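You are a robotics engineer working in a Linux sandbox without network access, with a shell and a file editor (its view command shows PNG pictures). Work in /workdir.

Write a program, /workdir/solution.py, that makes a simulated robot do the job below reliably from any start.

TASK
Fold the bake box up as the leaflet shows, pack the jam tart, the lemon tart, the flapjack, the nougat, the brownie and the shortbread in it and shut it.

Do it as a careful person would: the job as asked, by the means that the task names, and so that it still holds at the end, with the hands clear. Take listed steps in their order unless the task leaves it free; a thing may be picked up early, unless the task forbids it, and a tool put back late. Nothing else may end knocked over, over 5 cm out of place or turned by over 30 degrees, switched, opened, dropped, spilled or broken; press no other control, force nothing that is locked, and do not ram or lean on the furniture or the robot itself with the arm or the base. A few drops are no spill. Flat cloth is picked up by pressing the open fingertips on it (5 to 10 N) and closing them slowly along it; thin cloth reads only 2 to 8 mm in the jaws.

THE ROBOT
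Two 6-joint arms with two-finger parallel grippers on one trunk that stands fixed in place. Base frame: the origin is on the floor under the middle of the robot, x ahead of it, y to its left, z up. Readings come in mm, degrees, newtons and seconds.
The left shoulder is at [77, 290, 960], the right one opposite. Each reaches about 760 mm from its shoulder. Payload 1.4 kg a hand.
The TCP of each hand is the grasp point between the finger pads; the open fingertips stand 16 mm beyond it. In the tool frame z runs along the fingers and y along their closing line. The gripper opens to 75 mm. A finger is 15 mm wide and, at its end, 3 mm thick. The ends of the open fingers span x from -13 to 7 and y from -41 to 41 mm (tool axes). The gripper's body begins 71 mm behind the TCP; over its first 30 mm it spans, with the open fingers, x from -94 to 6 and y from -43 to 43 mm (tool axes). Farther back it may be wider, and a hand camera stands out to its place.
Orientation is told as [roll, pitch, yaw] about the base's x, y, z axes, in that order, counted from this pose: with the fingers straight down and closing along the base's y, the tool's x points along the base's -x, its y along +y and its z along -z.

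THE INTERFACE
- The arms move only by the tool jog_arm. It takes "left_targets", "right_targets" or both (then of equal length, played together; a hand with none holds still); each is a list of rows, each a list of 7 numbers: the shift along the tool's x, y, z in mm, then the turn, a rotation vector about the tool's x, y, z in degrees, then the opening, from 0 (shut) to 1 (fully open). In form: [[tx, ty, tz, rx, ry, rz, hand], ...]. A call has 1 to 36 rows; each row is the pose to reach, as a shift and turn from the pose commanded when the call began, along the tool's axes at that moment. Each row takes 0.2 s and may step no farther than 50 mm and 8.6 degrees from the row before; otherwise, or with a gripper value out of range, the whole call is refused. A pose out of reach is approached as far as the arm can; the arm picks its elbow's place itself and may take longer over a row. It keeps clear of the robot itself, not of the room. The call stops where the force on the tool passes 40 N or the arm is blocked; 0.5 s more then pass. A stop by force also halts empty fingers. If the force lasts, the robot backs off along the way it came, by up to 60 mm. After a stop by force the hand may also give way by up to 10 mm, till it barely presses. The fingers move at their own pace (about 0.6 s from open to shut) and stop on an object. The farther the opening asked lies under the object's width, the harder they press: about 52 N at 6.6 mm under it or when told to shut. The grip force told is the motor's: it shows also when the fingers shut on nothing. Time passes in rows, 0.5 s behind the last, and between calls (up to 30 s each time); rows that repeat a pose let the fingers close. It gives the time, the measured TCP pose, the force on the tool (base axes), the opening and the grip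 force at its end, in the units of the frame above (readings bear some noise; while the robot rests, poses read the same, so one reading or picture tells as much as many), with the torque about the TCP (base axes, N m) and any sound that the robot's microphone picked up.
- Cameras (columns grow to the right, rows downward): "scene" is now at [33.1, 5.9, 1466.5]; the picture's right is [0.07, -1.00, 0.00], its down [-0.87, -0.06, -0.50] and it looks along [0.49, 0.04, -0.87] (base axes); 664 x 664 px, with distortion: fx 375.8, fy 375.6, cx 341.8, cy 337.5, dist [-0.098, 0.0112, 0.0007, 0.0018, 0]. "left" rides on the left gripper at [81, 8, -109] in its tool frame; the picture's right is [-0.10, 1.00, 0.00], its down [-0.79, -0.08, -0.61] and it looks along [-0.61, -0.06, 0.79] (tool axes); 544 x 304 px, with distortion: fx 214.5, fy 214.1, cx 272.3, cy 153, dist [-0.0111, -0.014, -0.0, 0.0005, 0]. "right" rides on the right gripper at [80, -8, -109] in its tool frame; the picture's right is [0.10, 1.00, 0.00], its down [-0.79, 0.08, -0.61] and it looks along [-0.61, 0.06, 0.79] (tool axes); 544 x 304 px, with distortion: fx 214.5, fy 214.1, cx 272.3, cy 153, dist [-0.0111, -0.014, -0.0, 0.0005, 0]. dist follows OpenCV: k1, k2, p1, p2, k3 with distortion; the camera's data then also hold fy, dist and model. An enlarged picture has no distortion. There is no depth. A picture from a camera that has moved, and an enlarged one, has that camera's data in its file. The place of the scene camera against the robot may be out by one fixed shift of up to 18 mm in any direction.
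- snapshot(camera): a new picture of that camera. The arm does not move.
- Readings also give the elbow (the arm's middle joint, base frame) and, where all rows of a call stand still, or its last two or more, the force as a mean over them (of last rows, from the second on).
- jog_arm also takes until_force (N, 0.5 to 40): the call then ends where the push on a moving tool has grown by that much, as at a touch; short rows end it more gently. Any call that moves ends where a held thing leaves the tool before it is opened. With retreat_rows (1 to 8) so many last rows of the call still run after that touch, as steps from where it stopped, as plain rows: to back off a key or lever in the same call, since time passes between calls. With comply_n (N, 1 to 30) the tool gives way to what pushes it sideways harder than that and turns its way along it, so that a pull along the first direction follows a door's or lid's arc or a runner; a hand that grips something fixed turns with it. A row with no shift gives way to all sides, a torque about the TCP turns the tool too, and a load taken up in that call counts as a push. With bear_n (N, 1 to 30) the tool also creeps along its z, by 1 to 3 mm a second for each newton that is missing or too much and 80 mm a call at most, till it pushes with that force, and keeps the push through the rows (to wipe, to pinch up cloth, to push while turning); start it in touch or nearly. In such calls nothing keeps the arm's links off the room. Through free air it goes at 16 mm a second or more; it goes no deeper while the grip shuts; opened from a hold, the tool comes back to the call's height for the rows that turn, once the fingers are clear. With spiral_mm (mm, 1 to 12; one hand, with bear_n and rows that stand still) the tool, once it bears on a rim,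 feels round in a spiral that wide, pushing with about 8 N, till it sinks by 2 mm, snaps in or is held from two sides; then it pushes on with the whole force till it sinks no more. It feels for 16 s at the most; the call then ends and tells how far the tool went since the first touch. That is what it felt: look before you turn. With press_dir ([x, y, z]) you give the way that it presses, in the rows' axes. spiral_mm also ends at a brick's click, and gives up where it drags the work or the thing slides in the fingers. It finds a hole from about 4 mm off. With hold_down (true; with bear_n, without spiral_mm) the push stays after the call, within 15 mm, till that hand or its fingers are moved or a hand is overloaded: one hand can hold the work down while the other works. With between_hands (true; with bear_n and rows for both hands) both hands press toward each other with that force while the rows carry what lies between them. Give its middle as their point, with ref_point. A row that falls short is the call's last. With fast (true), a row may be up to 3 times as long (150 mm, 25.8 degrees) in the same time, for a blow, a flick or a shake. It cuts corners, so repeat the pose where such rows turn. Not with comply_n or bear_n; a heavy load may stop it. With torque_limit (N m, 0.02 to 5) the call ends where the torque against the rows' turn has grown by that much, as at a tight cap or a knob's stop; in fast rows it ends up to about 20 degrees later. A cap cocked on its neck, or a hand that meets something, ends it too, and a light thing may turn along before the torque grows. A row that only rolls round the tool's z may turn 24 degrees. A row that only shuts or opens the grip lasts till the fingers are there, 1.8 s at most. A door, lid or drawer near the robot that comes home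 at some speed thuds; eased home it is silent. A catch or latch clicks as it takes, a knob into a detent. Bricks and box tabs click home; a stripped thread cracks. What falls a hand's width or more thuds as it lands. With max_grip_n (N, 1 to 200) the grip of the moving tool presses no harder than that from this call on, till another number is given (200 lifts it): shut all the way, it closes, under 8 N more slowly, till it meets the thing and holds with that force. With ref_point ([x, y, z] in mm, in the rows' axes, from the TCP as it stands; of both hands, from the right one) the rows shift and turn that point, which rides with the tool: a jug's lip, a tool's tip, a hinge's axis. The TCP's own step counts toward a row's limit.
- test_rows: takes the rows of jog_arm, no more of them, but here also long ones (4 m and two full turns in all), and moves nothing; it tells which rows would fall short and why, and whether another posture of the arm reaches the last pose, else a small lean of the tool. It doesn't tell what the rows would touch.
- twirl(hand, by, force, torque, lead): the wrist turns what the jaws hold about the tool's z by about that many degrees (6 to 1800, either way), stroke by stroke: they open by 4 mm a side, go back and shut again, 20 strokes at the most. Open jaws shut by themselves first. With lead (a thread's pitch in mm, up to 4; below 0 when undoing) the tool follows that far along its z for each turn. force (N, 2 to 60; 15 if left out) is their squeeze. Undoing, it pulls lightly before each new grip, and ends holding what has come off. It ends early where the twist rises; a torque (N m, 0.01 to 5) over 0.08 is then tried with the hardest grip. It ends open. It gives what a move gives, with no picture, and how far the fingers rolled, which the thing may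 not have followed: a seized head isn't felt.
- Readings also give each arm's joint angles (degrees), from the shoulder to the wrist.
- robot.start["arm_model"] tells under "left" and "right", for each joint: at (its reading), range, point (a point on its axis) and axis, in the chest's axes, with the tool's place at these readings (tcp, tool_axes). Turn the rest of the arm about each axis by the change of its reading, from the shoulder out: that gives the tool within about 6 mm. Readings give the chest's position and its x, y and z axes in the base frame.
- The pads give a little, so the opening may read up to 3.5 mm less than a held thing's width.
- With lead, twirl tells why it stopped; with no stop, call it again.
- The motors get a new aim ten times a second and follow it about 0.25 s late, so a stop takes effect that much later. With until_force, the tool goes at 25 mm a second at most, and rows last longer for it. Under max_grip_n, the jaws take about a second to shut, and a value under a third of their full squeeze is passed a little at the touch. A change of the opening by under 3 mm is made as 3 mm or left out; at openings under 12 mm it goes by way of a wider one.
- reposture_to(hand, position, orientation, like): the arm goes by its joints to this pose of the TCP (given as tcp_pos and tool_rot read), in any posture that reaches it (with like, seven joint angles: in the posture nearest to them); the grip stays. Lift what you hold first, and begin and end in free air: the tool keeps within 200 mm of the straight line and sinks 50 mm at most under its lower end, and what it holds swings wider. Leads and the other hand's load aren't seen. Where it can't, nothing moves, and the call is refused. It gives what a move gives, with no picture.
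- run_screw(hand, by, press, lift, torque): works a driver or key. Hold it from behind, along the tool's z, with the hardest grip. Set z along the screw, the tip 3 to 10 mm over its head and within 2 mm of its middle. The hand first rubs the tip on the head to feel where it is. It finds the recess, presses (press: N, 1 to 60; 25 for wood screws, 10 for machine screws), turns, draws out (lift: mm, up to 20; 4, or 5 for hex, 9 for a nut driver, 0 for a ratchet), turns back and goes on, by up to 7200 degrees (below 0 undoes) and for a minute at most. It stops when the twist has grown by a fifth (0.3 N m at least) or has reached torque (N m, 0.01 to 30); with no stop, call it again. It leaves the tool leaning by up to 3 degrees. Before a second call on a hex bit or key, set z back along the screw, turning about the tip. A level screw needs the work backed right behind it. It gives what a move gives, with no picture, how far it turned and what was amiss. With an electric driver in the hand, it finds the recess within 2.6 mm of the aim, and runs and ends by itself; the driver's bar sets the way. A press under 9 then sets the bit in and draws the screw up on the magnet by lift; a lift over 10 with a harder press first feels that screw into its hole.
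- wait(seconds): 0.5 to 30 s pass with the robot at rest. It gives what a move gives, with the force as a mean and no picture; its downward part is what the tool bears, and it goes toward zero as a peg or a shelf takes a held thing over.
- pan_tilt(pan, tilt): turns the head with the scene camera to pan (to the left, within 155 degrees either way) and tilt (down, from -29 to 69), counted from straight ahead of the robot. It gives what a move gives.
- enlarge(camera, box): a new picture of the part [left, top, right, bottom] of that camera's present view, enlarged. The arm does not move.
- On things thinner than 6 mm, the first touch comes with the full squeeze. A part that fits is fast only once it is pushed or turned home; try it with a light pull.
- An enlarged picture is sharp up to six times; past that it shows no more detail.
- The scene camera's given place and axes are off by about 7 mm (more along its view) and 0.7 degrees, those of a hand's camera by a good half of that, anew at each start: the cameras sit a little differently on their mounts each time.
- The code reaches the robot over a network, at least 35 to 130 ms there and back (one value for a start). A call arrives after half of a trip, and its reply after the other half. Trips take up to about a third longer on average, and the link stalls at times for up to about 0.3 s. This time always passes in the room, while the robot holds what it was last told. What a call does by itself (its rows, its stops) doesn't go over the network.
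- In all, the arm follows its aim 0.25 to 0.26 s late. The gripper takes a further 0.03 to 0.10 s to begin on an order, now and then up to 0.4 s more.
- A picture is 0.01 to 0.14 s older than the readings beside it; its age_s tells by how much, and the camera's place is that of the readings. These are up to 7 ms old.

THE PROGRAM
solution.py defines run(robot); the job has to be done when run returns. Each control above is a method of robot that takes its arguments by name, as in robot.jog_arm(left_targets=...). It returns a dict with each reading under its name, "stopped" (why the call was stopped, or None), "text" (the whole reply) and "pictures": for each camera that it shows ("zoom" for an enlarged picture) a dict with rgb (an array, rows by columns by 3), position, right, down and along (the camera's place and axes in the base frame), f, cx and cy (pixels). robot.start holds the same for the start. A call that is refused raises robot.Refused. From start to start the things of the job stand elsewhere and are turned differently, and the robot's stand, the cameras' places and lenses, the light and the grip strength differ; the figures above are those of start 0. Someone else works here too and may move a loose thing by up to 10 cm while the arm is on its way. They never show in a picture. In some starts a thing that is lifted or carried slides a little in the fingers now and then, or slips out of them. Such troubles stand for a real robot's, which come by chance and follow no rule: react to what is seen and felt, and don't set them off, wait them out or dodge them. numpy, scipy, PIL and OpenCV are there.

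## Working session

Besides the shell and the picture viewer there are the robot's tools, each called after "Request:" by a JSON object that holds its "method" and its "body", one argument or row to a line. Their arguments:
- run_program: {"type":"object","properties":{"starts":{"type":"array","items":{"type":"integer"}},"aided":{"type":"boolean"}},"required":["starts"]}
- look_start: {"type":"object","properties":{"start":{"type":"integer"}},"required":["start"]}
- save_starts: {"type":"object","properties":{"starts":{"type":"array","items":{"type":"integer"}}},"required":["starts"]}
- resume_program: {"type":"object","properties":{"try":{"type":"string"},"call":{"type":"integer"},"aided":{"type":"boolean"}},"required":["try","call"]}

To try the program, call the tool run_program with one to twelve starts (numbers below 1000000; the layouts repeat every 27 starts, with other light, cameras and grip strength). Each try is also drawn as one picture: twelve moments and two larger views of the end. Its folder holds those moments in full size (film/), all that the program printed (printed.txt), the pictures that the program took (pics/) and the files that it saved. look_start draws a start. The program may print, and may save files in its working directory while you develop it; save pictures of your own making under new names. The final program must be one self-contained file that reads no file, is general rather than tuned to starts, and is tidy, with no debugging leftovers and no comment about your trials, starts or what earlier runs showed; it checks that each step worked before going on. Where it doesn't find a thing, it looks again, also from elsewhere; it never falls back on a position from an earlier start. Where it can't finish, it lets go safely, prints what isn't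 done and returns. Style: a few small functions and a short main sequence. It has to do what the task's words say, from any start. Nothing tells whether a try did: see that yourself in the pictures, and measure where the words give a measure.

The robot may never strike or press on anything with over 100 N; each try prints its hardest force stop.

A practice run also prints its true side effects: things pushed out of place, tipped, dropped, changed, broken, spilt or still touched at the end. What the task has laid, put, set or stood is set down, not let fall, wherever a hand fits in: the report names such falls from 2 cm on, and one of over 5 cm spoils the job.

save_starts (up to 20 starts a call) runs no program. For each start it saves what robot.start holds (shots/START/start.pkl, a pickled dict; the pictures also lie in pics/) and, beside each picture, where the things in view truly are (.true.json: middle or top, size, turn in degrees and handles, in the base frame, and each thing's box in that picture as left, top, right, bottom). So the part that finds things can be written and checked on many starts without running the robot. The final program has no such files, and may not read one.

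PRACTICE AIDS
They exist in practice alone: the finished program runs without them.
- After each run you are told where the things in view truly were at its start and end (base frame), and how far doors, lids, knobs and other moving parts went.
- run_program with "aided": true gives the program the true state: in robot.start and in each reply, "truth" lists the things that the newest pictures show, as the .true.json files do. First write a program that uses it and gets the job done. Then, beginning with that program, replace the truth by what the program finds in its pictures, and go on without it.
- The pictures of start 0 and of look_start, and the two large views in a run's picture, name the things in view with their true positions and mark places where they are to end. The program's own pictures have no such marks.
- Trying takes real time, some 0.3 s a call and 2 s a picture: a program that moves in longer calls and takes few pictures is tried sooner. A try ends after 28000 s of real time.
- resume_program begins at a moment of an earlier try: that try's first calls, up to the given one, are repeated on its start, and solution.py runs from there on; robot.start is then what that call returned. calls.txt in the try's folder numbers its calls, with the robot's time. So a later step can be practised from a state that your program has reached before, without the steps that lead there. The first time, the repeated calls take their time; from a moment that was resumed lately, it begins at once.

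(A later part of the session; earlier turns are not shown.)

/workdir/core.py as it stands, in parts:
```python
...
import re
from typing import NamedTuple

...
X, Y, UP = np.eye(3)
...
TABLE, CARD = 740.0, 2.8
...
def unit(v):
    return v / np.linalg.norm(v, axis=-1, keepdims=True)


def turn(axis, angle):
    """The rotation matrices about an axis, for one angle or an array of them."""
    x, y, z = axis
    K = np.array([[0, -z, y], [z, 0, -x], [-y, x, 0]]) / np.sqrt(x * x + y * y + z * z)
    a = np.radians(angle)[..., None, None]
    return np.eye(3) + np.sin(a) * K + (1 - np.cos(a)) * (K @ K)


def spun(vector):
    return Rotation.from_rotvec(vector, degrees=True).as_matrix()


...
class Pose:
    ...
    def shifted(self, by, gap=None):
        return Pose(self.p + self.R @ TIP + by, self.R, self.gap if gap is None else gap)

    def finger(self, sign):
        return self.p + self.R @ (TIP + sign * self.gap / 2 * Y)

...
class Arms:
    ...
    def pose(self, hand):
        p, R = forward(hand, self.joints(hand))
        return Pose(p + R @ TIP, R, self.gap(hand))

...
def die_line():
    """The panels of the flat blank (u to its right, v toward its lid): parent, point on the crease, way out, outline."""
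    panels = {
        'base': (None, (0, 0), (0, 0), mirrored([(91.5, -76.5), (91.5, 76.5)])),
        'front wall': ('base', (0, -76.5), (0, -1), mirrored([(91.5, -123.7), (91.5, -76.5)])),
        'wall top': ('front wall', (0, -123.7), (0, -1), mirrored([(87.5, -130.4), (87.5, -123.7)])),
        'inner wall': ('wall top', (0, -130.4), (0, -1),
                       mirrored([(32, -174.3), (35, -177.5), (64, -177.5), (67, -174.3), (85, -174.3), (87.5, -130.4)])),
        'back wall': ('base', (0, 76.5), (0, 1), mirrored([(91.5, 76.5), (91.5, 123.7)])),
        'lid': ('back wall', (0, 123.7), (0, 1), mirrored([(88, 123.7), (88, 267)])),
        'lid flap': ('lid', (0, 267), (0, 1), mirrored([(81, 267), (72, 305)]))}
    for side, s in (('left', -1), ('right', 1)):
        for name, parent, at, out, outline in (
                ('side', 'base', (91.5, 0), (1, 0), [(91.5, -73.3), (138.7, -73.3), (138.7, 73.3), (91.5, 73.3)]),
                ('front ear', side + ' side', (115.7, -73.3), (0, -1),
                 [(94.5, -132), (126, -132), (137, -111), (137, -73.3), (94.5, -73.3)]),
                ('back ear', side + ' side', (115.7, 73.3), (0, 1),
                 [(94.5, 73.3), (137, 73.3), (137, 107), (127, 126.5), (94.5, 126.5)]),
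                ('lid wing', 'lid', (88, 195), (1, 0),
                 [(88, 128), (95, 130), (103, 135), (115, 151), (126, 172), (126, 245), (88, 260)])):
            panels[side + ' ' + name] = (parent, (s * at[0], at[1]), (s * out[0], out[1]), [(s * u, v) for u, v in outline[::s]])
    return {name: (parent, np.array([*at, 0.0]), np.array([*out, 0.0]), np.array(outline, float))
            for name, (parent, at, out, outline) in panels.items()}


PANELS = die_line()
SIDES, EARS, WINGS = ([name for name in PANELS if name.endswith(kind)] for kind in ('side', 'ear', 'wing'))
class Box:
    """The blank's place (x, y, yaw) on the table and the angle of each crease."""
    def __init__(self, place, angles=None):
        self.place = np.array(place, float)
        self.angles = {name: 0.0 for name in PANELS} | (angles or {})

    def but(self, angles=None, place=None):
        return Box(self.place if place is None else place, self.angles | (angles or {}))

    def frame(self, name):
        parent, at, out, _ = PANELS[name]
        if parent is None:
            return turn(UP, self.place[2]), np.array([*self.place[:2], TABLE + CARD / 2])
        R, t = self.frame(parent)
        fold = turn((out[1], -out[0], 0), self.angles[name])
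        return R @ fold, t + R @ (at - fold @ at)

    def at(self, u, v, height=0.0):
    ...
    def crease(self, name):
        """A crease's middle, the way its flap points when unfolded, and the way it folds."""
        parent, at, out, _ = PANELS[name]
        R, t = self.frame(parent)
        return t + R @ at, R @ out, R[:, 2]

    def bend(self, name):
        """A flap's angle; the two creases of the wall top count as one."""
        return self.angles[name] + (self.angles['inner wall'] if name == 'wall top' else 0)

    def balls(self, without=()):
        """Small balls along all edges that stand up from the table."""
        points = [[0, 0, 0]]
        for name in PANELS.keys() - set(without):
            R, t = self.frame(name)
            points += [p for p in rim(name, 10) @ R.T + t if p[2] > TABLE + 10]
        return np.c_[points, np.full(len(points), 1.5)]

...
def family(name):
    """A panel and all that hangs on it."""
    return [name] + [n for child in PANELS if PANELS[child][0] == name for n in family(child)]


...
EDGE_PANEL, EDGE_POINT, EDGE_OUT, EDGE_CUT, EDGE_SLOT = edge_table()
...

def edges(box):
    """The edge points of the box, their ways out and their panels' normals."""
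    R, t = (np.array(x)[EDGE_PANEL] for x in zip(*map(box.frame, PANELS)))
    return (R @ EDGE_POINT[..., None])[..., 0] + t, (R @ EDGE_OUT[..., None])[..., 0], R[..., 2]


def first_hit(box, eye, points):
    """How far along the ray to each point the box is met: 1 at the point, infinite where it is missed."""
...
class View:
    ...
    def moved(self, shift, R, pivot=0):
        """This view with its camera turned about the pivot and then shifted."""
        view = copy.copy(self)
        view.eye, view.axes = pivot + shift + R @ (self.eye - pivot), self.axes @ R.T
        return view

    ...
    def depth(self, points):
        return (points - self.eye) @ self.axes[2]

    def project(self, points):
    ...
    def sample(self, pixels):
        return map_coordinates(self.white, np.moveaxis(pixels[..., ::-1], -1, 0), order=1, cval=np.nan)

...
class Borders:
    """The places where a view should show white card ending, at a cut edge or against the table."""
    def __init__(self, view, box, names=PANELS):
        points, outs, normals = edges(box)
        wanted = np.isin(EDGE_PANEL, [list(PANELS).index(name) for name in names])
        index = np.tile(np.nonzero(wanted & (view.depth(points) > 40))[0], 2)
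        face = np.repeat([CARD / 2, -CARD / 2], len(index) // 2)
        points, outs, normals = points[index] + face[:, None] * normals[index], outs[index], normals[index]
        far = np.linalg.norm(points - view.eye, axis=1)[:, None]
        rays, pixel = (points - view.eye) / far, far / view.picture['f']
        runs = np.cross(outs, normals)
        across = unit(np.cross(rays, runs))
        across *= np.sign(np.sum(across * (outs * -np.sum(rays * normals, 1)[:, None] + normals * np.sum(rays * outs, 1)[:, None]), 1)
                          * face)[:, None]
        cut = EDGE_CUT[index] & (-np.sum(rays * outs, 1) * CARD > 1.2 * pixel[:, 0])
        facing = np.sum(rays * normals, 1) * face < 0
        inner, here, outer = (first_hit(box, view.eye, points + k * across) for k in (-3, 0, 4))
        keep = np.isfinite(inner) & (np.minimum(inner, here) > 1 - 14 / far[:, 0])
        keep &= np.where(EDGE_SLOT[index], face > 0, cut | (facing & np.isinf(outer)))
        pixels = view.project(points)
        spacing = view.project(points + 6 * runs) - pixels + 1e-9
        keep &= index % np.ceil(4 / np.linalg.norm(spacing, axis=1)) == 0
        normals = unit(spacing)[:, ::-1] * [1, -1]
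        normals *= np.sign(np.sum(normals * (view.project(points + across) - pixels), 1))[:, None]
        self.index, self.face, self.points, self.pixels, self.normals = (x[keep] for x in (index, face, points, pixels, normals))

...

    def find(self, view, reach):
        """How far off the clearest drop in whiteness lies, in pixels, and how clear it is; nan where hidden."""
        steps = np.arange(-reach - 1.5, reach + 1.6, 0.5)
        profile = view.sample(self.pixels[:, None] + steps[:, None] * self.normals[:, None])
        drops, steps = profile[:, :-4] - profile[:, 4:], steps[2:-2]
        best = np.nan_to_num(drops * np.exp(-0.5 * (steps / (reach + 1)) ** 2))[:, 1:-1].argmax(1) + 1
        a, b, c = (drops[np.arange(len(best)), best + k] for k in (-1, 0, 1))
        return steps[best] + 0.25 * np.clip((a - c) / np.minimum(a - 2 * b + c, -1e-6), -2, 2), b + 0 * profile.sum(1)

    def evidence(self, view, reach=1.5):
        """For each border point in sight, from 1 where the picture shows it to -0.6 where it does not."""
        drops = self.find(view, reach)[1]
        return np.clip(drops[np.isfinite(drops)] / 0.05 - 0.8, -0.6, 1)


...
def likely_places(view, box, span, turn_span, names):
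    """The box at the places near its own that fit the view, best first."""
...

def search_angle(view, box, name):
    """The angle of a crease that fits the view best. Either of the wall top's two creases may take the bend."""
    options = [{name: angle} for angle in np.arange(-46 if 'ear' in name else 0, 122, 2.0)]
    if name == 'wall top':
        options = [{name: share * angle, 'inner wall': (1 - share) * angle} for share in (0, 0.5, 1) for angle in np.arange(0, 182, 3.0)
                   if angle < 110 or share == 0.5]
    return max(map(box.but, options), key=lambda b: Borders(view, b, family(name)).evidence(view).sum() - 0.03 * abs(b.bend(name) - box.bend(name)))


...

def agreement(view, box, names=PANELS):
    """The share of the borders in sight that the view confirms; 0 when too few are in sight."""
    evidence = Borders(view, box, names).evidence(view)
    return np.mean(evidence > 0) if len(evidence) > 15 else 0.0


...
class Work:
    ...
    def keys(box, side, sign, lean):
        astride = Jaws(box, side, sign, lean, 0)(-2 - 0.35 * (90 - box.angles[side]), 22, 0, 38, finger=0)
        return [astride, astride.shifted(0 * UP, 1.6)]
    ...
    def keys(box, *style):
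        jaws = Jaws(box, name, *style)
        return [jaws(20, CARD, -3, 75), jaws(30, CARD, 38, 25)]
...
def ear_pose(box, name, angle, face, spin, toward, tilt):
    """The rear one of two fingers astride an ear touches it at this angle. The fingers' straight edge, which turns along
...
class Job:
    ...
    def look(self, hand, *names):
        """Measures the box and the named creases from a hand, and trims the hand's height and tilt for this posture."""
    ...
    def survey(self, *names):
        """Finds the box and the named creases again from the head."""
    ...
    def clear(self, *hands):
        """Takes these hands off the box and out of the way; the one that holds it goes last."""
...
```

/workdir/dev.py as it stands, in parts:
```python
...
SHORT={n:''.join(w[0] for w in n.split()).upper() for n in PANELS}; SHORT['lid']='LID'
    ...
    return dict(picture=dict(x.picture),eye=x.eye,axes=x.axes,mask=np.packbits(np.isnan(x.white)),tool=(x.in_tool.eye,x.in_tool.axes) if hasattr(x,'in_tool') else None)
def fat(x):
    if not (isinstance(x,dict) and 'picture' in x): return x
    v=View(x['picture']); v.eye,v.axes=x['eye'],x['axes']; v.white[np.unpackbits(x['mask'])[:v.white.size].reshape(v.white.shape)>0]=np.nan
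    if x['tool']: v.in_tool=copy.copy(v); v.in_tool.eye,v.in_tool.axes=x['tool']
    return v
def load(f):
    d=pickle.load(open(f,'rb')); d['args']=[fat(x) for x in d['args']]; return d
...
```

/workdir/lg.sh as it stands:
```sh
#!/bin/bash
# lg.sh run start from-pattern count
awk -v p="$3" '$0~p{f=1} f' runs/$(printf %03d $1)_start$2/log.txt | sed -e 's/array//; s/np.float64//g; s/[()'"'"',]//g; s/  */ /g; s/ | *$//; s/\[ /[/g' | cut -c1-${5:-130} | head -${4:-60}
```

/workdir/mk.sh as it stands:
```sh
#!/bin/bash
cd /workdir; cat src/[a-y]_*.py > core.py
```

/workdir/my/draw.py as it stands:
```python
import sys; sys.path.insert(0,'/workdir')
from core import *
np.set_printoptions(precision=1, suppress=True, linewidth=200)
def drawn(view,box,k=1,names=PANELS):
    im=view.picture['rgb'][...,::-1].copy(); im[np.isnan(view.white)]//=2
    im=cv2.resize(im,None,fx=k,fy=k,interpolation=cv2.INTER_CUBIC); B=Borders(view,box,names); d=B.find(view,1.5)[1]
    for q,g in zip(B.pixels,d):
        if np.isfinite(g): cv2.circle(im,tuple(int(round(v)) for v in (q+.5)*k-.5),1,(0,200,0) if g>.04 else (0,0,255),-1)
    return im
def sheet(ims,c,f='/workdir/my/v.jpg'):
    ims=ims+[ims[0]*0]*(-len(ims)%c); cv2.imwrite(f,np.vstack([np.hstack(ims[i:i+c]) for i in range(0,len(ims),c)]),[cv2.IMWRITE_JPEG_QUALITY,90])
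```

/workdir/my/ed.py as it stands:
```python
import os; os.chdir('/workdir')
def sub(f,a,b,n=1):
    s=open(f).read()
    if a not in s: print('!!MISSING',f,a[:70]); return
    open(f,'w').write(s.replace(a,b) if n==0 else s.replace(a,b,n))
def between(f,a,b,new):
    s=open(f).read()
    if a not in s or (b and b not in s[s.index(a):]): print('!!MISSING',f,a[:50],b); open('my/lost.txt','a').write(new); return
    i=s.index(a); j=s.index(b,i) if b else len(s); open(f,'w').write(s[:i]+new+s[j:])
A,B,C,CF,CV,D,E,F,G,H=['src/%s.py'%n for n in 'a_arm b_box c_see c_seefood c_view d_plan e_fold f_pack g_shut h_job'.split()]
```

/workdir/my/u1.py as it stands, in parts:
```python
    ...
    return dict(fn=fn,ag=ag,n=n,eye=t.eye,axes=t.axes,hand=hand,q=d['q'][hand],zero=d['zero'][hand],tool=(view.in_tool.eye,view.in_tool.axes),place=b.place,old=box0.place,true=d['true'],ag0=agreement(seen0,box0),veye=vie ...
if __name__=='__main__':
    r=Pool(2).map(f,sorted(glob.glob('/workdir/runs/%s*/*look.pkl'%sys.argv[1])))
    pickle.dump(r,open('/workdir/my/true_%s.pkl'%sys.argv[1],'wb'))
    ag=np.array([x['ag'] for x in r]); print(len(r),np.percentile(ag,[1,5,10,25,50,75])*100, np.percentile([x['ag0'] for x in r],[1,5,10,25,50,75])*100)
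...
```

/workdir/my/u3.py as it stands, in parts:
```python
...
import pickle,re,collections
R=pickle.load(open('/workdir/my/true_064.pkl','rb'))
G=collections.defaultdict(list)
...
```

```bash
cd /workdir && cp -r src my/src_v4 && PYTHONPATH=my python3 - <<'EOF'
from ed import *
sub(B,"""        self.angles = {name: 0.0 for name in PANELS} | (angles or {})
""","""        self.angles = {name: 0.0 for name in PANELS} | (angles or {})
        self.frames = {'base': (turn(UP, self.place[2]), np.array([*self.place[:2], TABLE + CARD / 2]))}
""")
between(B,"    def frame(self","    def at(","""    def frame(self, name):
        if name not in self.frames:
            parent, at, out, _ = PANELS[name]
            (R, t), fold = self.frame(parent), turn((out[1], -out[0], 0), self.angles[name])
            self.frames[name] = R @ fold, t + R @ (at - fold @ at)
        return self.frames[name]

""")
sub(B,"    def balls(self",'''    def loose(self):
        """The creases that do not keep their angle exactly: the folded ones, and the ears on a folded side."""
        folded = {name for name in PANELS if abs(self.bend(name)) > 4}
        return [name for name in PANELS if name in folded or PANELS[name][0] in folded & {*SIDES, 'wall top'}]

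    def balls(self''')
sub(C,"inner, here, outer = (first_hit(box, view.eye, points + k * across) for k in (-3, 0, 4))",
 "inner, here, outer = first_hit(box, view.eye, np.vstack([points + k * across for k in (-3, 0, 4)])).reshape(3, -1)")
sub(C,"""        wanted = np.isin(EDGE_PANEL, [list(PANELS).index(name) for name in names])
        index = np.tile(np.nonzero(wanted & (view.depth(points) > 40))[0], 2)
""","""        index = np.tile(np.nonzero(on_panels(names) & (view.depth(points) > 40) & np.isfinite(view.sample(view.project(points))))[0], 2)
""")
sub(C,"def edges(box):",'''def on_panels(names):
    return np.array([name in names for name in PANELS])[EDGE_PANEL]


def edges(box):''')
between(C,"        self.index, self.face, self.points","    def find(",'''        self.index, self.points, self.pixels, self.normals = (x[keep] for x in (index, points, pixels, normals))

    def slopes(self, view, box, pivot, creases):
        """By how many pixels the borders move with the box's place, the camera's pose and the creases' angles."""
        def about(axis, point):
            return np.radians(np.cross(axis, self.points - point))
        still = 0 * self.points
        moves = [still + X, still + Y, about(UP, box.at(0, 0))] + [still - a for a in np.eye(3)] + [about(-a, pivot) for a in np.eye(3)]
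        for name in creases:
            middle, out, inward = box.crease(name)
            moves.append(about(np.cross(out, inward), middle) * on_panels(family(name))[self.index, None])
        return np.sum((view.project(self.points + moves) - self.pixels) * self.normals, -1).T

''')
between(C,"def search_angle","def agreement",'''def possible_angles(name, step):
    """The angles at which a crease may rest. Either of the wall top's two creases may take the bend."""
    if name == 'wall top':
        return [{name: share * angle, 'inner wall': (1 - share) * angle}
                for share, angles in ((1, (0, 95)), (0, (15, 65)), (0.55, (30, 184))) for angle in np.arange(*angles, 1.3 * step)]
    return [{name: angle} for angle in np.arange(-45.0 if name in EARS else 0, 96 if 'wall' in name else 110, step)]


def likely_angles(view, box, names):
    """The box with those angles of a chain of creases that fit the view, best first."""
    options = [box.but(dict(ChainMap(*parts))) for parts in itertools.product(*(possible_angles(name, 2.5 * len(names)) for name in names))]
    turns = np.array([[option.angles[name] - box.angles[name] for name in PANELS] for option in options])
    scores = np.array([Borders(view, option, family(names[0])).evidence(view, 2 * len(names)).sum() for option in options])
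    for _ in range(3 * len(names)):
        yield options[scores.argmax()]
        scores[np.abs(turns - turns[scores.argmax()]).max(1) < 12] = -np.inf


def refine(view, box, pivot, slack, loose=(), names=PANELS, reaches=(6, 6, 4, 2.5, 1.5), start=None):
    """Fits the box's place, the loose creases and, within its slack, the camera's pose to the borders in the view."""
    def state(x):
        return view.moved(x[3:6], spun(x[6:9]), pivot), box.but({n: box.angles[n] + a for n, a in zip(loose, x[9:])}, box.place + x[:3])
    loose = sorted({*loose, *box.loose()})
    spread, x = np.r_[slack, [5] * len(loose)], np.zeros(9 + len(loose))
    for reach in reaches:
        camera, model = state(x * spread)
        borders = Borders(camera, model, names)
        offsets, drops = borders.find(camera, reach)
        slopes, offsets, step = (borders.slopes(camera, model, pivot, loose) * spread)[drops > 0.04], offsets[drops > 0.04], 0 * x
        for _ in range(5):
            weighted = slopes.T / (4 + (5 * (slopes @ step - offsets) / reach) ** 2)
            step = np.linalg.solve(weighted @ slopes + np.eye(len(x)), weighted @ offsets - x)
        x += step
    return state(x * spread)


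def match(view, box, pivot, slack, names=(), span=24, turn_span=6):
    """Fits the box to the view: first the panels that cannot have turned far, then the named creases."""
    def merit(fit, panels=PANELS):
        change = sum(abs(fit[1].bend(name) - box.bend(name)) for name in names)
        return Borders(*fit, panels).evidence(fit[0]).sum() - 0.05 * change - 10 * np.linalg.norm((fit[1].place - box.place)[:2]) / span
    steady = PANELS.keys() - {child for name in names for child in family(name)}
    fits = [refine(view, box, pivot, slack, names=steady)]
    if agreement(*fits[0], steady) < 0.93:
        fits += [refine(view, guess, pivot, slack, (), steady, (12, 8) * (span > 50) + (6, 6, 4, 2.5, 1.5))
                 for guess in likely_places(view, box, span, turn_span, steady)]
    seen, best = max(fits, key=lambda fit: merit(fit, steady))
    for name in names:
        if PANELS[name][0] not in names:
            linked = [child for child in family(name) if child in names]
            guesses = [best, *likely_angles(seen, best, linked)]
            seen, best = max((refine(seen, guess, pivot, np.array(slack) / 2, linked, reaches=(4, 2.5, 1.5)) for guess in guesses), key=merit)
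    return seen, best


''')
sub(C,", start=None","")
sub(A,"from typing","from collections import ChainMap\nfrom typing")
EOF
./mk.sh; cat > my/u6.py <<'EOF'
# sequential replay of looks/surveys: u6.py RUN [starts]
from draw import *
from dev import load,SHORT
import glob,time,pickle,re
from multiprocessing import Pool
RUN=sys.argv[1]
TF={x['fn']:x for x in pickle.load(open('/workdir/my/true_%s.pkl'%RUN,'rb'))}
def f(d):
    mine=last=None; rows=[]; fs=sorted(glob.glob(d+'/*look.pkl')+glob.glob(d+'/*survey.pkl'))
    off=np.median([TF[fn]['place']-TF[fn]['true'][:3] for fn in fs if fn in TF],0)
    for fn in fs:
        k=load(fn); view,prior,seen0,box0,pose,names=k['args']; true=Box(k['true'][:3],k['angles'])
        if mine is not None:
            prior=Box(mine.place if np.allclose(prior.place,last.place) else prior.place,{n:mine.angles[n] if prior.angles[n]==last.angles[n] else prior.angles[n] for n in PANELS})
        t=time.process_time()
        if pose is None: seen,box=match(view,prior.but(place=box0.place),view.eye,(20,20,6,0,0,2,.1,.1,0),names,18,6)
        else: seen,box=match(view,prior,pose.point,(10,10,4,0,0,3,1.2,1.2,0),names,36,8)
        t=time.process_time()-t; ag=agreement(seen,box)
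        x=TF.get(fn); ref=x['place'] if x and x['ag']>.8 and x['n']>60 else true.place+off
        rows.append(dict(id=fn[14:].replace('_start',':').replace('/',':')[:-4],ag=ag,ag0=agreement(seen0,box0),e=box.place-ref,e0=box0.place-ref,t=t,tag=x['ag'] if x else 0,
            a={SHORT[n]:(round(box0.bend(n)),round(box.bend(n)),round(true.bend(n))) for n in names},stale={SHORT[n]:(round(box.bend(n)),round(true.bend(n))) for n in PANELS if n not in names and n!='inner wall' and abs(box.bend(n)-true.bend(n))>8}))
        pickle.dump((seen.eye,seen.axes,box),open(fn[:-4]+'.fit','wb'))
        if agreement(seen0,box0)>=.55 or last is None: last=box0
        mine=box if ag>.55 else prior
    return rows
if __name__=='__main__':
    ds=['/workdir/runs/%s_start%s'%(RUN,s) for s in sys.argv[2:]] or sorted(glob.glob('/workdir/runs/%s_*'%RUN))
    R=sum(Pool(2).map(f,ds,1),[])
    for r in R:
        if np.linalg.norm(r['e'][:2])>5 or any(abs(b-c)>7 for a,b,c in r['a'].values()) or r['ag']<.7: print(r['id'],'%.2f>%.2f(%.2f)'%(r['ag0'],r['ag'],r['tag']),r['e'].round().astype(int),re.sub("[',]",'','%s %s'%(r['a'],r['stale'])))
    P=[50,75,90,95,99]
    print(len(R),'err old',np.percentile([np.linalg.norm(r['e0'][:2]) for r in R],P),'new',np.percentile([np.linalg.norm(r['e'][:2]) for r in R],P),'ag',np.percentile([r['ag']*100 for r in R],[1,5,25,50]),'t',np.percentile([r['t'] for r in R],P))
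    print('ang old',np.percentile([abs(a-c) for r in R for a,b,c in r['a'].values()],P),'new',np.percentile([abs(b-c) for r in R for a,b,c in r['a'].values()],P))
EOF
cd /workdir && PYTHONPATH=my python3 - <<'EOF'
from ed import *
sub('dev.py',"def fat(x):\n","def fat(x):\n    if isinstance(x,Box): return Box(x.place,x.angles)\n")
EOF
cd my; time python3 u6.py 064 0 2 21 24
```

```text
064:0:010_look 0.99>0.74(0.99) [ 5 -1  0] {RS: (71 106 71)} {}
064:0:021_look 0.85>0.97(0.99) [0 0 0] {LBE: (-2 -3 -29)} {LFE: (-7 -29)}
064:0:042_look 0.84>0.73(0.74) [ 2 -5 -1] {WT: (48 47 47)} {RFE: (81 70)}
064:0:053_look 0.76>0.94(0.89) [ 5 -1  0] {LS: (83 85 92)} {}
064:0:054_look 0.61>0.89(0.91) [ 7 -2 -1] {RS: (83 86 77)} {}
064:0:055_look 0.69>0.97(0.93) [-5  2  0] {RS: (91 84 90)} {}
064:0:060_look 0.71>0.82(0.81) [-7 -6  0] {} {}
064:0:063_look 0.69>0.78(0.81) [-5 -4  1] {} {}
064:0:066_look 0.73>0.83(0.78) [-5 -2  0] {} {}
064:2:005_look 0.90>1.00(0.97) [0 1 0] {RS: (60 64 54)} {}
064:2:007_look 0.97>0.94(0.97) [-11  -4   0] {RS: (74 61 74)} {}
064:2:030_look 0.85>0.86(0.84) [ 2 -5  0] {} {RFE: (-21 -36)}
064:2:033_look 0.93>0.96(0.96) [2 1 0] {RBE: (5 -17 -37)} {RFE: (-22 -36)}
064:2:061_look 0.72>0.73(0.86) [  2 -24   0] {FW: (22 22 0) WT: (22 25 46)} {RBE: (85 75)}
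064:2:065_look 0.71>0.81(0.79) [-4 -3  0] {FW: (11 1 0) WT: (33 43 45)} {}
064:2:066_look 0.67>0.75(0.41) [-1 -5  0] {FW: (23 15 48) WT: (47 56 41)} {LS: (81 90)}
064:2:069_look 0.65>0.82(0.72) [-8 -6  0] {FW: (14 20 23) WT: (54 46 41)} {RBE: (72 46)}
064:2:070_look 0.56>0.78(0.49) [-1  0  0] {FW: (43 31 39) WT: (70 131 34)} {RBE: (72 46)}
064:2:073_look 0.69>0.76(0.96) [-5 -1  1] {RS: (92 73 79)} {FW: (27 36) WT: (123 34)}
064:2:077_look 0.69>0.70(0.93) [-1  2  0] {} {WT: (131 34)}
064:2:078_look 0.83>0.77(0.90) [25  8  3] {} {WT: (132 34)}
064:2:081_look 0.85>0.78(0.83) [-5 -4  0] {} {}
064:2:082_survey 0.72>0.94(0.00) [ 4 -1  0] {FW: (41 36 45) WT: (39 44 29)} {RFE: (78 89)}
064:2:084_look 0.56>0.81(0.73) [-20  -7   2] {} {WT: (48 29) RFE: (74 89)}
064:2:085_survey 0.86>0.92(0.00) [4 1 0] {FW: (43 43 73) WT: (93 93 84)} {LS: (69 91) RFE: (74 89)}
064:2:087_look 0.76>0.82(0.88) [-17  -6   3] {} {LS: (70 91)}
064:21:004_look 1.00>0.99(0.93) [ 4 -2  0] {RS: (67 67 61)} {}
064:21:011_look 0.46>0.76(0.99) [ 5 -3  0] {LS: (46 21 24)} {RFE: (4 -40) RBE: (-1 -40)}
064:21:018_look 0.79>0.76(0.98) [9 3 0] {LS: (56 65 76)} {RFE: (3 -40) RBE: (-1 -40)}
064:21:019_look 0.82>0.75(0.97) [8 3 0] {LS: (84 73 82)} {RFE: (3 -40) RBE: (-1 -40)}
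064:21:022_look 0.76>0.74(0.85) [ 8  4 -2] {LS: (81 68 81)} {LFE: (2 -13) LBE: (-5 -13) RFE: (4 -40) RBE: (-1 -40)}
064:21:023_look 0.78>0.68(0.85) [14  5 -3] {LS: (92 70 90)} {LFE: (2 -23) LBE: (-5 -23) RFE: (4 -40) RBE: (-1 -40)}
064:21:025_look 0.77>0.82(0.86) [-1 -2  0] {LFE: (-15 3 -23)} {LS: (82 90) LBE: (-5 -23) RFE: (5 -40) RBE: (-1 -40)}
064:21:034_look 0.75>0.87(0.80) [ 3 -1  0] {RFE: (74 -39 74)} {LBE: (-6 -23)}
064:21:035_look 0.84>0.92(0.85) [ 3 -2  0] {RFE: (88 -39 82)} {LBE: (-6 -23)}
064:21:037_look 0.85>0.94(0.96) [0 1 0] {LBE: (6 -11 -23)} {RFE: (-39 82)}
064:21:039_look 0.53>0.92(0.94) [ 2 -3 -1] {WT: (14 12 0)} {RFE: (-38 82)}
064:21:042_look 0.52>0.97(0.97) [ 1 -3 -1] {WT: (17 13 3)} {RFE: (-38 82)}
064:21:044_look 0.57>0.91(0.97) [ 1 -3 -1] {WT: (16 12 3)} {RFE: (-37 82)}
064:24:006_look 0.98>0.98(0.98) [ -1 -11   2] {LS: (76 65 76)} {}
064:24:007_look 0.95>0.95(0.99) [ -1 -13   2] {LS: (78 64 78)} {LBE: (1 -8)}
064:24:008_look 0.93>0.89(0.99) [ -1 -13   2] {LS: (79 65 79)} {LFE: (0 -12) LBE: (0 -12)}
064:24:009_look 0.90>0.88(0.98) [ -1 -14   2] {LS: (80 65 80)} {LFE: (0 -13) LBE: (-1 -13)}
064:24:010_look 0.90>0.88(0.98) [ -1 -14   2] {LS: (80 65 80)} {LFE: (0 -15) LBE: (-2 -15)}
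064:24:022_look 0.89>0.84(0.94) [-3  5 -1] {RS: (77 74 82)} {LFE: (-1 -16) RFE: (-1 -17) RBE: (3 -17)}
064:24:023_look 0.76>0.87(0.95) [ 1 -3  0] {RS: (83 74 82)} {LFE: (-1 -16) RFE: (0 -36) RBE: (3 -37)}
064:24:024_look 0.80>0.82(0.94) [ 1 -3  0] {RS: (54 73 82)} {LFE: (-1 -16) RFE: (0 -39) RBE: (2 -43)}
064:24:038_look 0.94>0.92(0.93) [3 2 1] {RBE: (-10 0 -43)} {LFE: (8 -16)}
064:24:046_look 0.84>0.95(0.94) [ 0 -2  0] {LFE: (94 93 84)} {}
064:24:055_look 0.89>0.98(0.76) [ 3 -6 -1] {FW: (37 36 68) WT: (33 35 34)} {}
064:24:061_look 0.78>0.93(0.88) [2 2 0] {RS: (93 84 92)} {RFE: (79 88)}
064:24:070_look 0.85>0.83(0.82) [5 1 0] {} {}
064:24:071_survey 0.76>0.84(0.00) [0 0 0] {FW: (56 47 69) WT: (51 58 70)} {}
064:24:073_look 0.73>0.75(0.78) [-3 -6  0] {} {}
064:24:074_look 0.60>0.63(0.55) [ 0 -9  0] {FW: (93 93 90) WT: (98 181 179)} {}
064:24:075_survey 0.73>0.78(0.00) [-2 -1  0] {FW: (86 88 90) WT: (110 135 179)} {}
064:24:077_look 0.66>0.68(0.67) [ -9 -14  -2] {} {WT: (129 179) LFE: (80 90)}
064:24:078_look 0.58>0.56(0.54) [ 0 -3  0] {FW: (85 84 90) WT: (4 179 179)} {}
277 err old [ 2.2  4.7  8.5 12.6 26. ] new [ 1.7  3.1  5.5  9.5 18.7] ag [68.2 75.1 85.7 91.8] t [0.2 0.4 0.7 2.8 3.4]
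ang old [ 2.5  9.  22.1 34.6 91.9] new [ 2.   6.  14.  24.2 92.2]
real	1m28.076s
user	2m20.942s
sys	0m1.972s
```

```bash
cd /workdir/my && cat > u7.py <<'EOF'
from draw import *
from dev import load
import glob,pickle,os
ims=[]
for a in sys.argv[1:]:
    r,s,n=a.split(':'); f=glob.glob('/workdir/runs/%03d_start%s/%03d_*.pkl'%(int(r),s,int(n)))[0]; d=load(f); v,b=d['args'][2:4]
    if os.path.exists(f[:-4]+'.fit'): v.eye,v.axes,b=pickle.load(open(f[:-4]+'.fit','rb'))
    im=drawn(v,b); ims.append(cv2.resize(im,(544,304)) if im.shape[0]==304 else np.pad(im:=cv2.resize(im,None,fx=(k:=min(304/im.shape[0],544/im.shape[1])),fy=k,interpolation=cv2.INTER_AREA),((0,304-im.shape[0]),(0,544-im.shape[1]),(0,0))))
sheet(ims,min(3,len(ims)))
EOF
python3 u7.py 64:24:7 64:0:10 64:21:19 64:21:35 64:21:39 64:0:42 64:24:74 64:24:75 64:2:70
```

```text
(no output)
```

View /workdir/my/v.jpg

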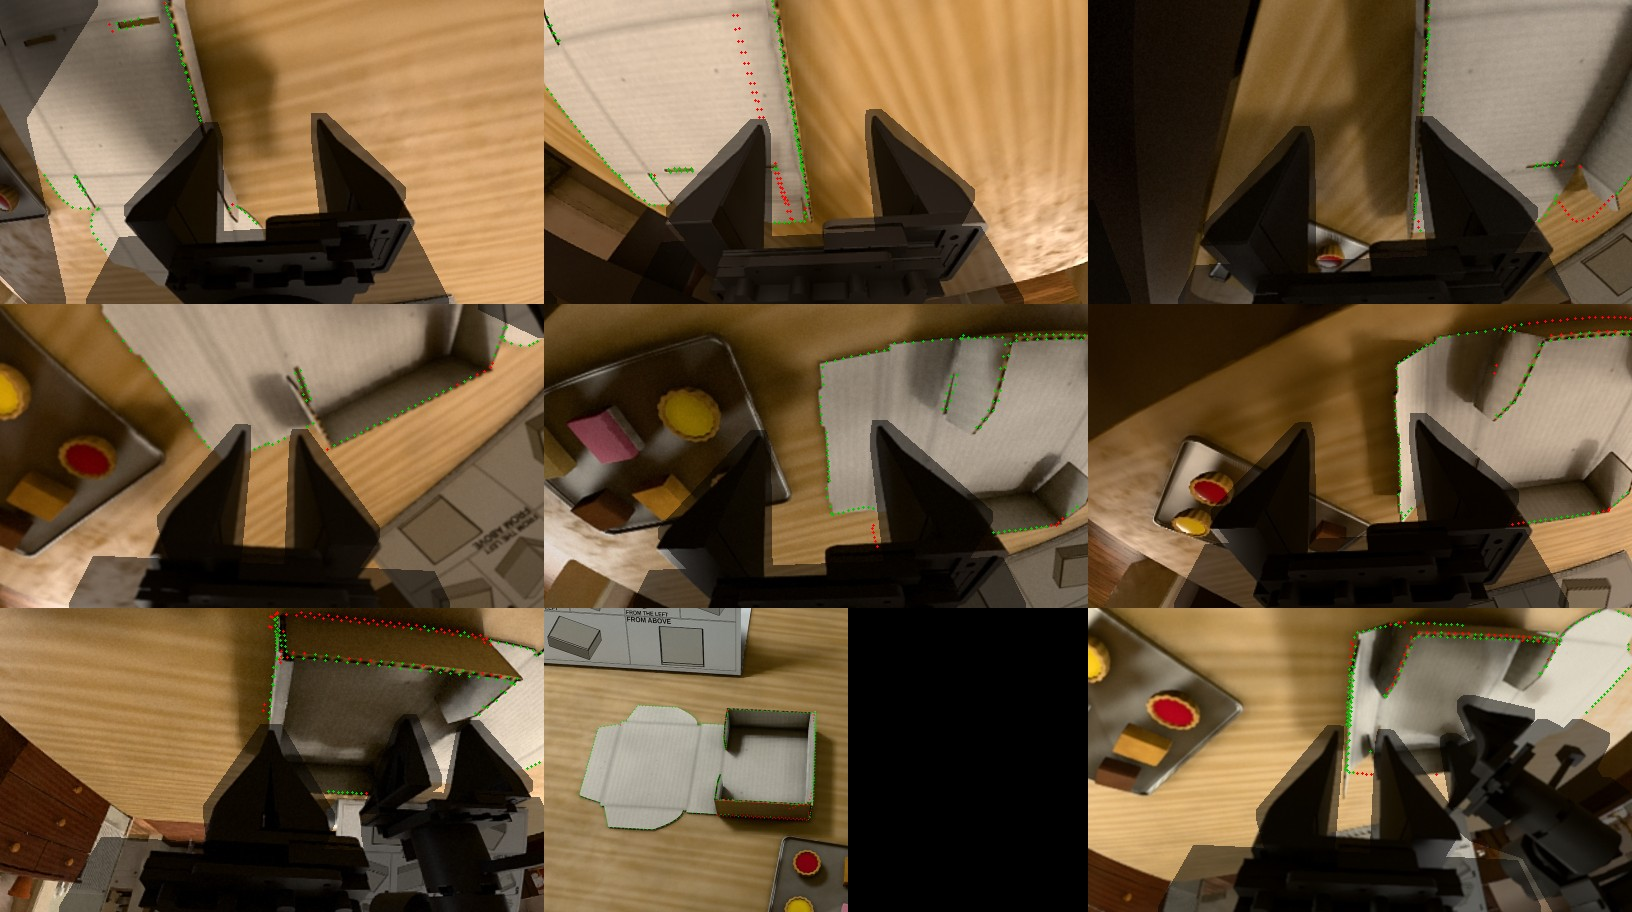

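```bash
cd /workdir/my && cat > u8.py <<'EOF'
from draw import *
from dev import load
import pickle
R=[x for x in pickle.load(open('/workdir/my/true_064.pkl','rb')) if x['ag']>.72 and max(x['angles'].values())>30]
rows=[]
for x in R:
    v=load(x['fn'])['args'][0]; v.eye,v.axes=x['eye'],x['axes']; b=Box(x['true'][:3],x['angles']); B=Borders(v,b)
    P,O,N=[a[B.index] for a in edges(b)]; face=np.sign(np.sum((B.points-P)*N,1)); ray=unit(B.points-v.eye); facing=np.sum(ray*N,1)*face
    off,d=B.find(v,1.5); far=np.linalg.norm(B.points-v.eye,axis=1); w=-np.sum(ray*O,1)*CARD*214/far
    B.pixels=B.pixels+9*B.normals*np.random.choice([-1,1]); d2=B.find(v,1.5)[1]
    rows.append(np.c_[EDGE_CUT[B.index],EDGE_SLOT[B.index],facing,N[:,2]*face,w,d,off,d2,B.points[:,2]-TABLE])
A=np.vstack(rows); A=A[np.isfinite(A[:,5])]
cut,slot,facing,nz,w,d,off,d2,z=A.T
def show(t,m):
    if m.sum()>30: print('%-34s n %5d ok %.2f med %.2f off %.2f chance %.2f'%(t,m.sum(),np.mean(d[m]>.04),np.median(d[m]),np.median(off[m&(d>.04)]),np.mean(d2[m]>.04)))
show('slot',slot>0)
for c in (0,1):
  for lo,hi in ((-1.1,-.5),(-.5,-.15),(-.15,.15),(.15,.5),(.5,.9),(.9,1.1)):
    m=(cut==c)&(slot==0)&(nz>lo)&(nz<=hi)
    show('cut%d facing nz %.2f'%(c,lo),m&(facing<-.25)); show('cut%d grazing nz %.2f'%(c,lo),m&(facing<0)&(facing>=-.25)); show('cut%d away nz %.2f'%(c,lo),m&(facing>0))
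EOF
python3 u8.py
```

```text
slot                               n  4333 ok 0.98 med 0.25 off 0.39 chance 0.02
cut0 grazing nz -1.10              n    86 ok 0.98 med 0.24 off -0.02 chance 0.13
cut0 facing nz -0.50               n   170 ok 0.96 med 0.26 off -0.18 chance 0.03
cut0 grazing nz -0.50              n   526 ok 0.94 med 0.25 off -0.05 chance 0.08
cut0 facing nz -0.15               n  1306 ok 0.76 med 0.12 off -0.08 chance 0.06
cut0 grazing nz -0.15              n  1141 ok 0.82 med 0.16 off -0.20 chance 0.11
cut0 facing nz 0.15                n    44 ok 0.36 med 0.02 off 1.04 chance 0.07
cut0 grazing nz 0.15               n    50 ok 0.96 med 0.22 off 0.66 chance 0.04
cut0 grazing nz 0.50               n    98 ok 1.00 med 0.31 off 0.05 chance 0.00
cut0 facing nz 0.90                n  2200 ok 0.91 med 0.18 off 0.49 chance 0.14
cut1 away nz -1.10                 n   201 ok 0.83 med 0.12 off 0.05 chance 0.04
cut1 facing nz -0.50               n   243 ok 0.95 med 0.15 off -0.02 chance 0.10
cut1 grazing nz -0.50              n   593 ok 0.95 med 0.20 off 0.29 chance 0.04
cut1 facing nz -0.15               n  8142 ok 0.91 med 0.16 off -0.11 chance 0.03
cut1 grazing nz -0.15              n  3655 ok 0.92 med 0.21 off 0.12 chance 0.08
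cut1 away nz -0.15                 n  3408 ok 0.90 med 0.21 off 0.15 chance 0.15
cut1 facing nz 0.15                n   824 ok 0.84 med 0.13 off 0.16 chance 0.07
cut1 grazing nz 0.15               n   349 ok 0.93 med 0.24 off -0.13 chance 0.10
cut1 away nz 0.15                  n   619 ok 0.96 med 0.24 off 0.16 chance 0.23
cut1 facing nz 0.50                n  1124 ok 0.98 med 0.27 off 0.14 chance 0.05
cut1 grazing nz 0.50               n   171 ok 0.99 med 0.29 off -0.03 chance 0.04
cut1 away nz 0.50                  n    37 ok 1.00 med 0.19 off 0.28 chance 0.00
cut1 facing nz 0.90                n 12684 ok 0.97 med 0.18 off 0.04 chance 0.04
cut1 grazing nz 0.90               n   113 ok 0.67 med 0.07 off -0.07 chance 0.05
```

```bash
cd /workdir && ./lg.sh 64 19 "^724" 14 110; cd my; python3 u7.py 64:19:36 64:19:37 64:19:42 64:19:43 64:19:40 64:21:33
```

```text
724 #231 look34 0.71 [2 -1 0] z1.9 t0.9
724 #231 plan 18 right 120 0 180 24 40 100 330 0
736 #235 look35 0.94 [1 0 0] z1.1 t0.5
747 #239 look36 0.91 [0 -2 1] z1.2 t1.2 RFE=-33
768 #244 look37 0.91 [1 -2 0] z0.8 t0.7 RFE=-36
790 #249 look38 0.95 [0 -2 0] z0.7 t0.6 RFE=-36
811 #254 look39 0.91 [2 -2 0] z0.9 t0.8 RFE=-36
811 #254 TROUBLE the right front ear does not stay folded
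828 #263 survey40 0.77 [1 -5 0] z0.0 t0.1 RFE=-35
828 #263 == fold_ear right front ear
828 #263 plan 18 right 120 0 180 24 40 100 330 0
841 #266 look41 0.95 [1 0 0] z0.9 t0.5
852 #270 look42 0.91 [0 -2 0] z1.5 t1.4 RFE=-34
873 #275 look43 0.93 [1 -2 0] z0.9 t0.6 RFE=-38
```

View /workdir/my/v.jpg

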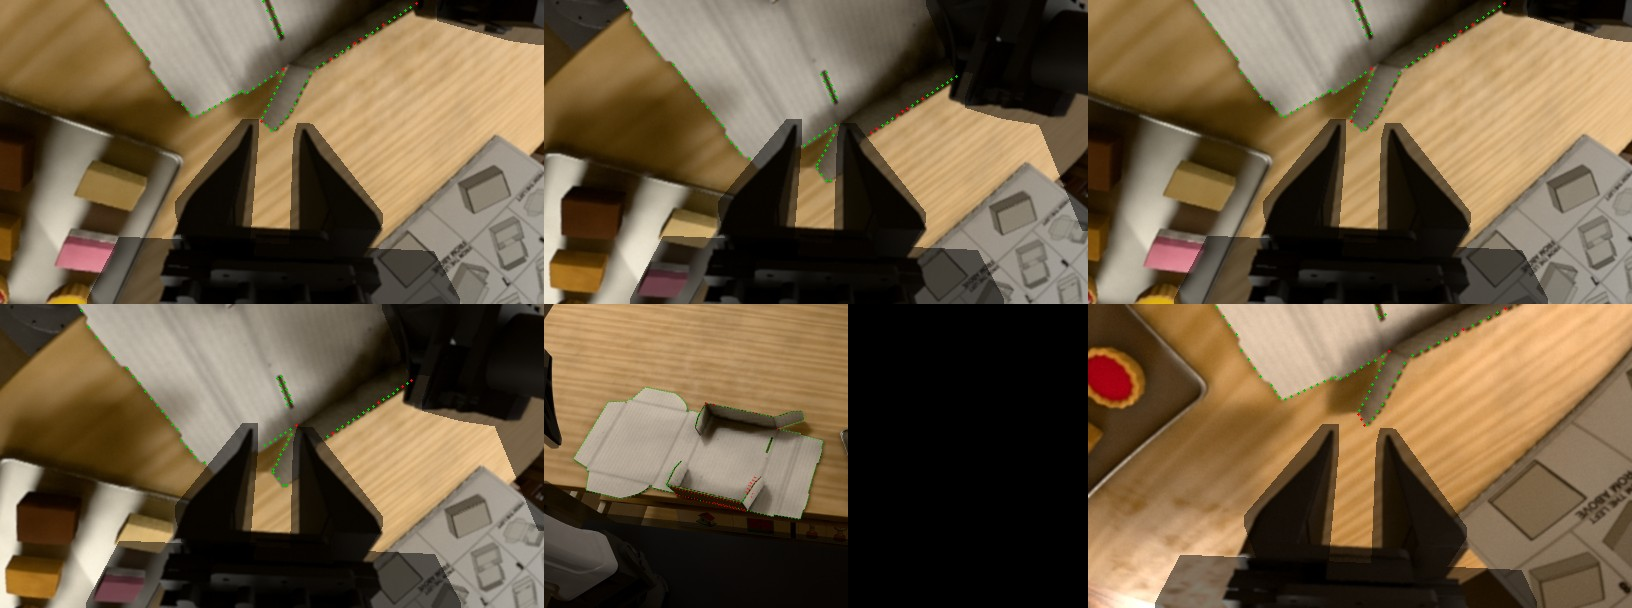

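```bash
cd /workdir/my && python3 - <<'EOF'
from draw import *
b=Box((343,277,-7),{'right side':87}); n='right front ear'; c,o,i=b.crease(n)
for st in [(120,0,180,24),(120,0,180,12)]:
  for a in (-35,-20,0,30,70,110,148):
    p=ear_pose(b,n,a,*st)
    f=lambda q:'(%3.0f deg r%2.0f z%2.0f)'%(np.degrees(np.arctan2((q-c)@i,(q-c)@o)),np.hypot((q-c)@i,(q-c)@o),q[2]-TABLE)
    print(st[3],a,f(p.finger(1)),f(p.finger(-1)),'clear',f(p.clear.finger(1)),f(p.clear.finger(-1)),'over %.0f reach %.0f'%(p.overhang,reach('right',[p,p.clear,p.clear.shifted(50*UP)])))
EOF
sed -n 240,245p ../runs/064_start19/calls.txt | cut -c1-200
```

```text
24 -35 (-51 deg r43 z25) (-17 deg r57 z13) clear (-71 deg r52 z25) (-37 deg r54 z13) over 8 reach -10
24 -20 (-33 deg r43 z25) ( -7 deg r63 z13) clear (-55 deg r51 z25) (-24 deg r62 z13) over 5 reach 8
24 0 ( -9 deg r43 z25) (  8 deg r70 z13) clear (-32 deg r49 z25) ( -8 deg r70 z13) over 0 reach 28
24 30 ( 20 deg r43 z25) ( 25 deg r74 z13) clear ( -2 deg r50 z25) ( 11 deg r78 z13) over 0 reach 35
24 70 ( 59 deg r43 z25) ( 47 deg r73 z13) clear ( 37 deg r50 z25) ( 35 deg r82 z13) over 0 reach 32
24 110 (102 deg r43 z25) ( 73 deg r61 z13) clear ( 80 deg r49 z25) ( 61 deg r74 z13) over 0 reach 29
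24 148 (119 deg r48 z25) ( 87 deg r59 z13) clear (103 deg r60 z25) ( 80 deg r76 z13) over 16 reach 26
12 -35 (-46 deg r43 z19) (-13 deg r60 z13) clear (-68 deg r50 z19) (-32 deg r56 z13) over 4 reach -41
12 -20 (-31 deg r43 z19) ( -4 deg r66 z13) clear (-53 deg r50 z19) (-21 deg r63 z13) over 2 reach -28
12 0 (-10 deg r43 z19) (  8 deg r71 z13) clear (-32 deg r49 z19) ( -8 deg r71 z13) over 0 reach -11
12 30 ( 19 deg r43 z19) ( 24 deg r76 z13) clear ( -3 deg r50 z19) ( 10 deg r80 z13) over 0 reach 11
12 70 ( 58 deg r43 z19) ( 46 deg r74 z13) clear ( 37 deg r51 z19) ( 34 deg r84 z13) over 0 reach 19
12 110 (102 deg r43 z19) ( 71 deg r62 z13) clear ( 79 deg r49 z19) ( 60 deg r75 z13) over 0 reach -10
12 148 (122 deg r47 z19) ( 86 deg r56 z13) clear (105 deg r58 z19) ( 79 deg r74 z13) over 13 reach -19
240 755.3 s jog_arm
241 763.9 s wait
242 766.8 s jog_arm
243 767.9 s wait
244 768.0 s snapshot
245 777.6 s jog_arm
```

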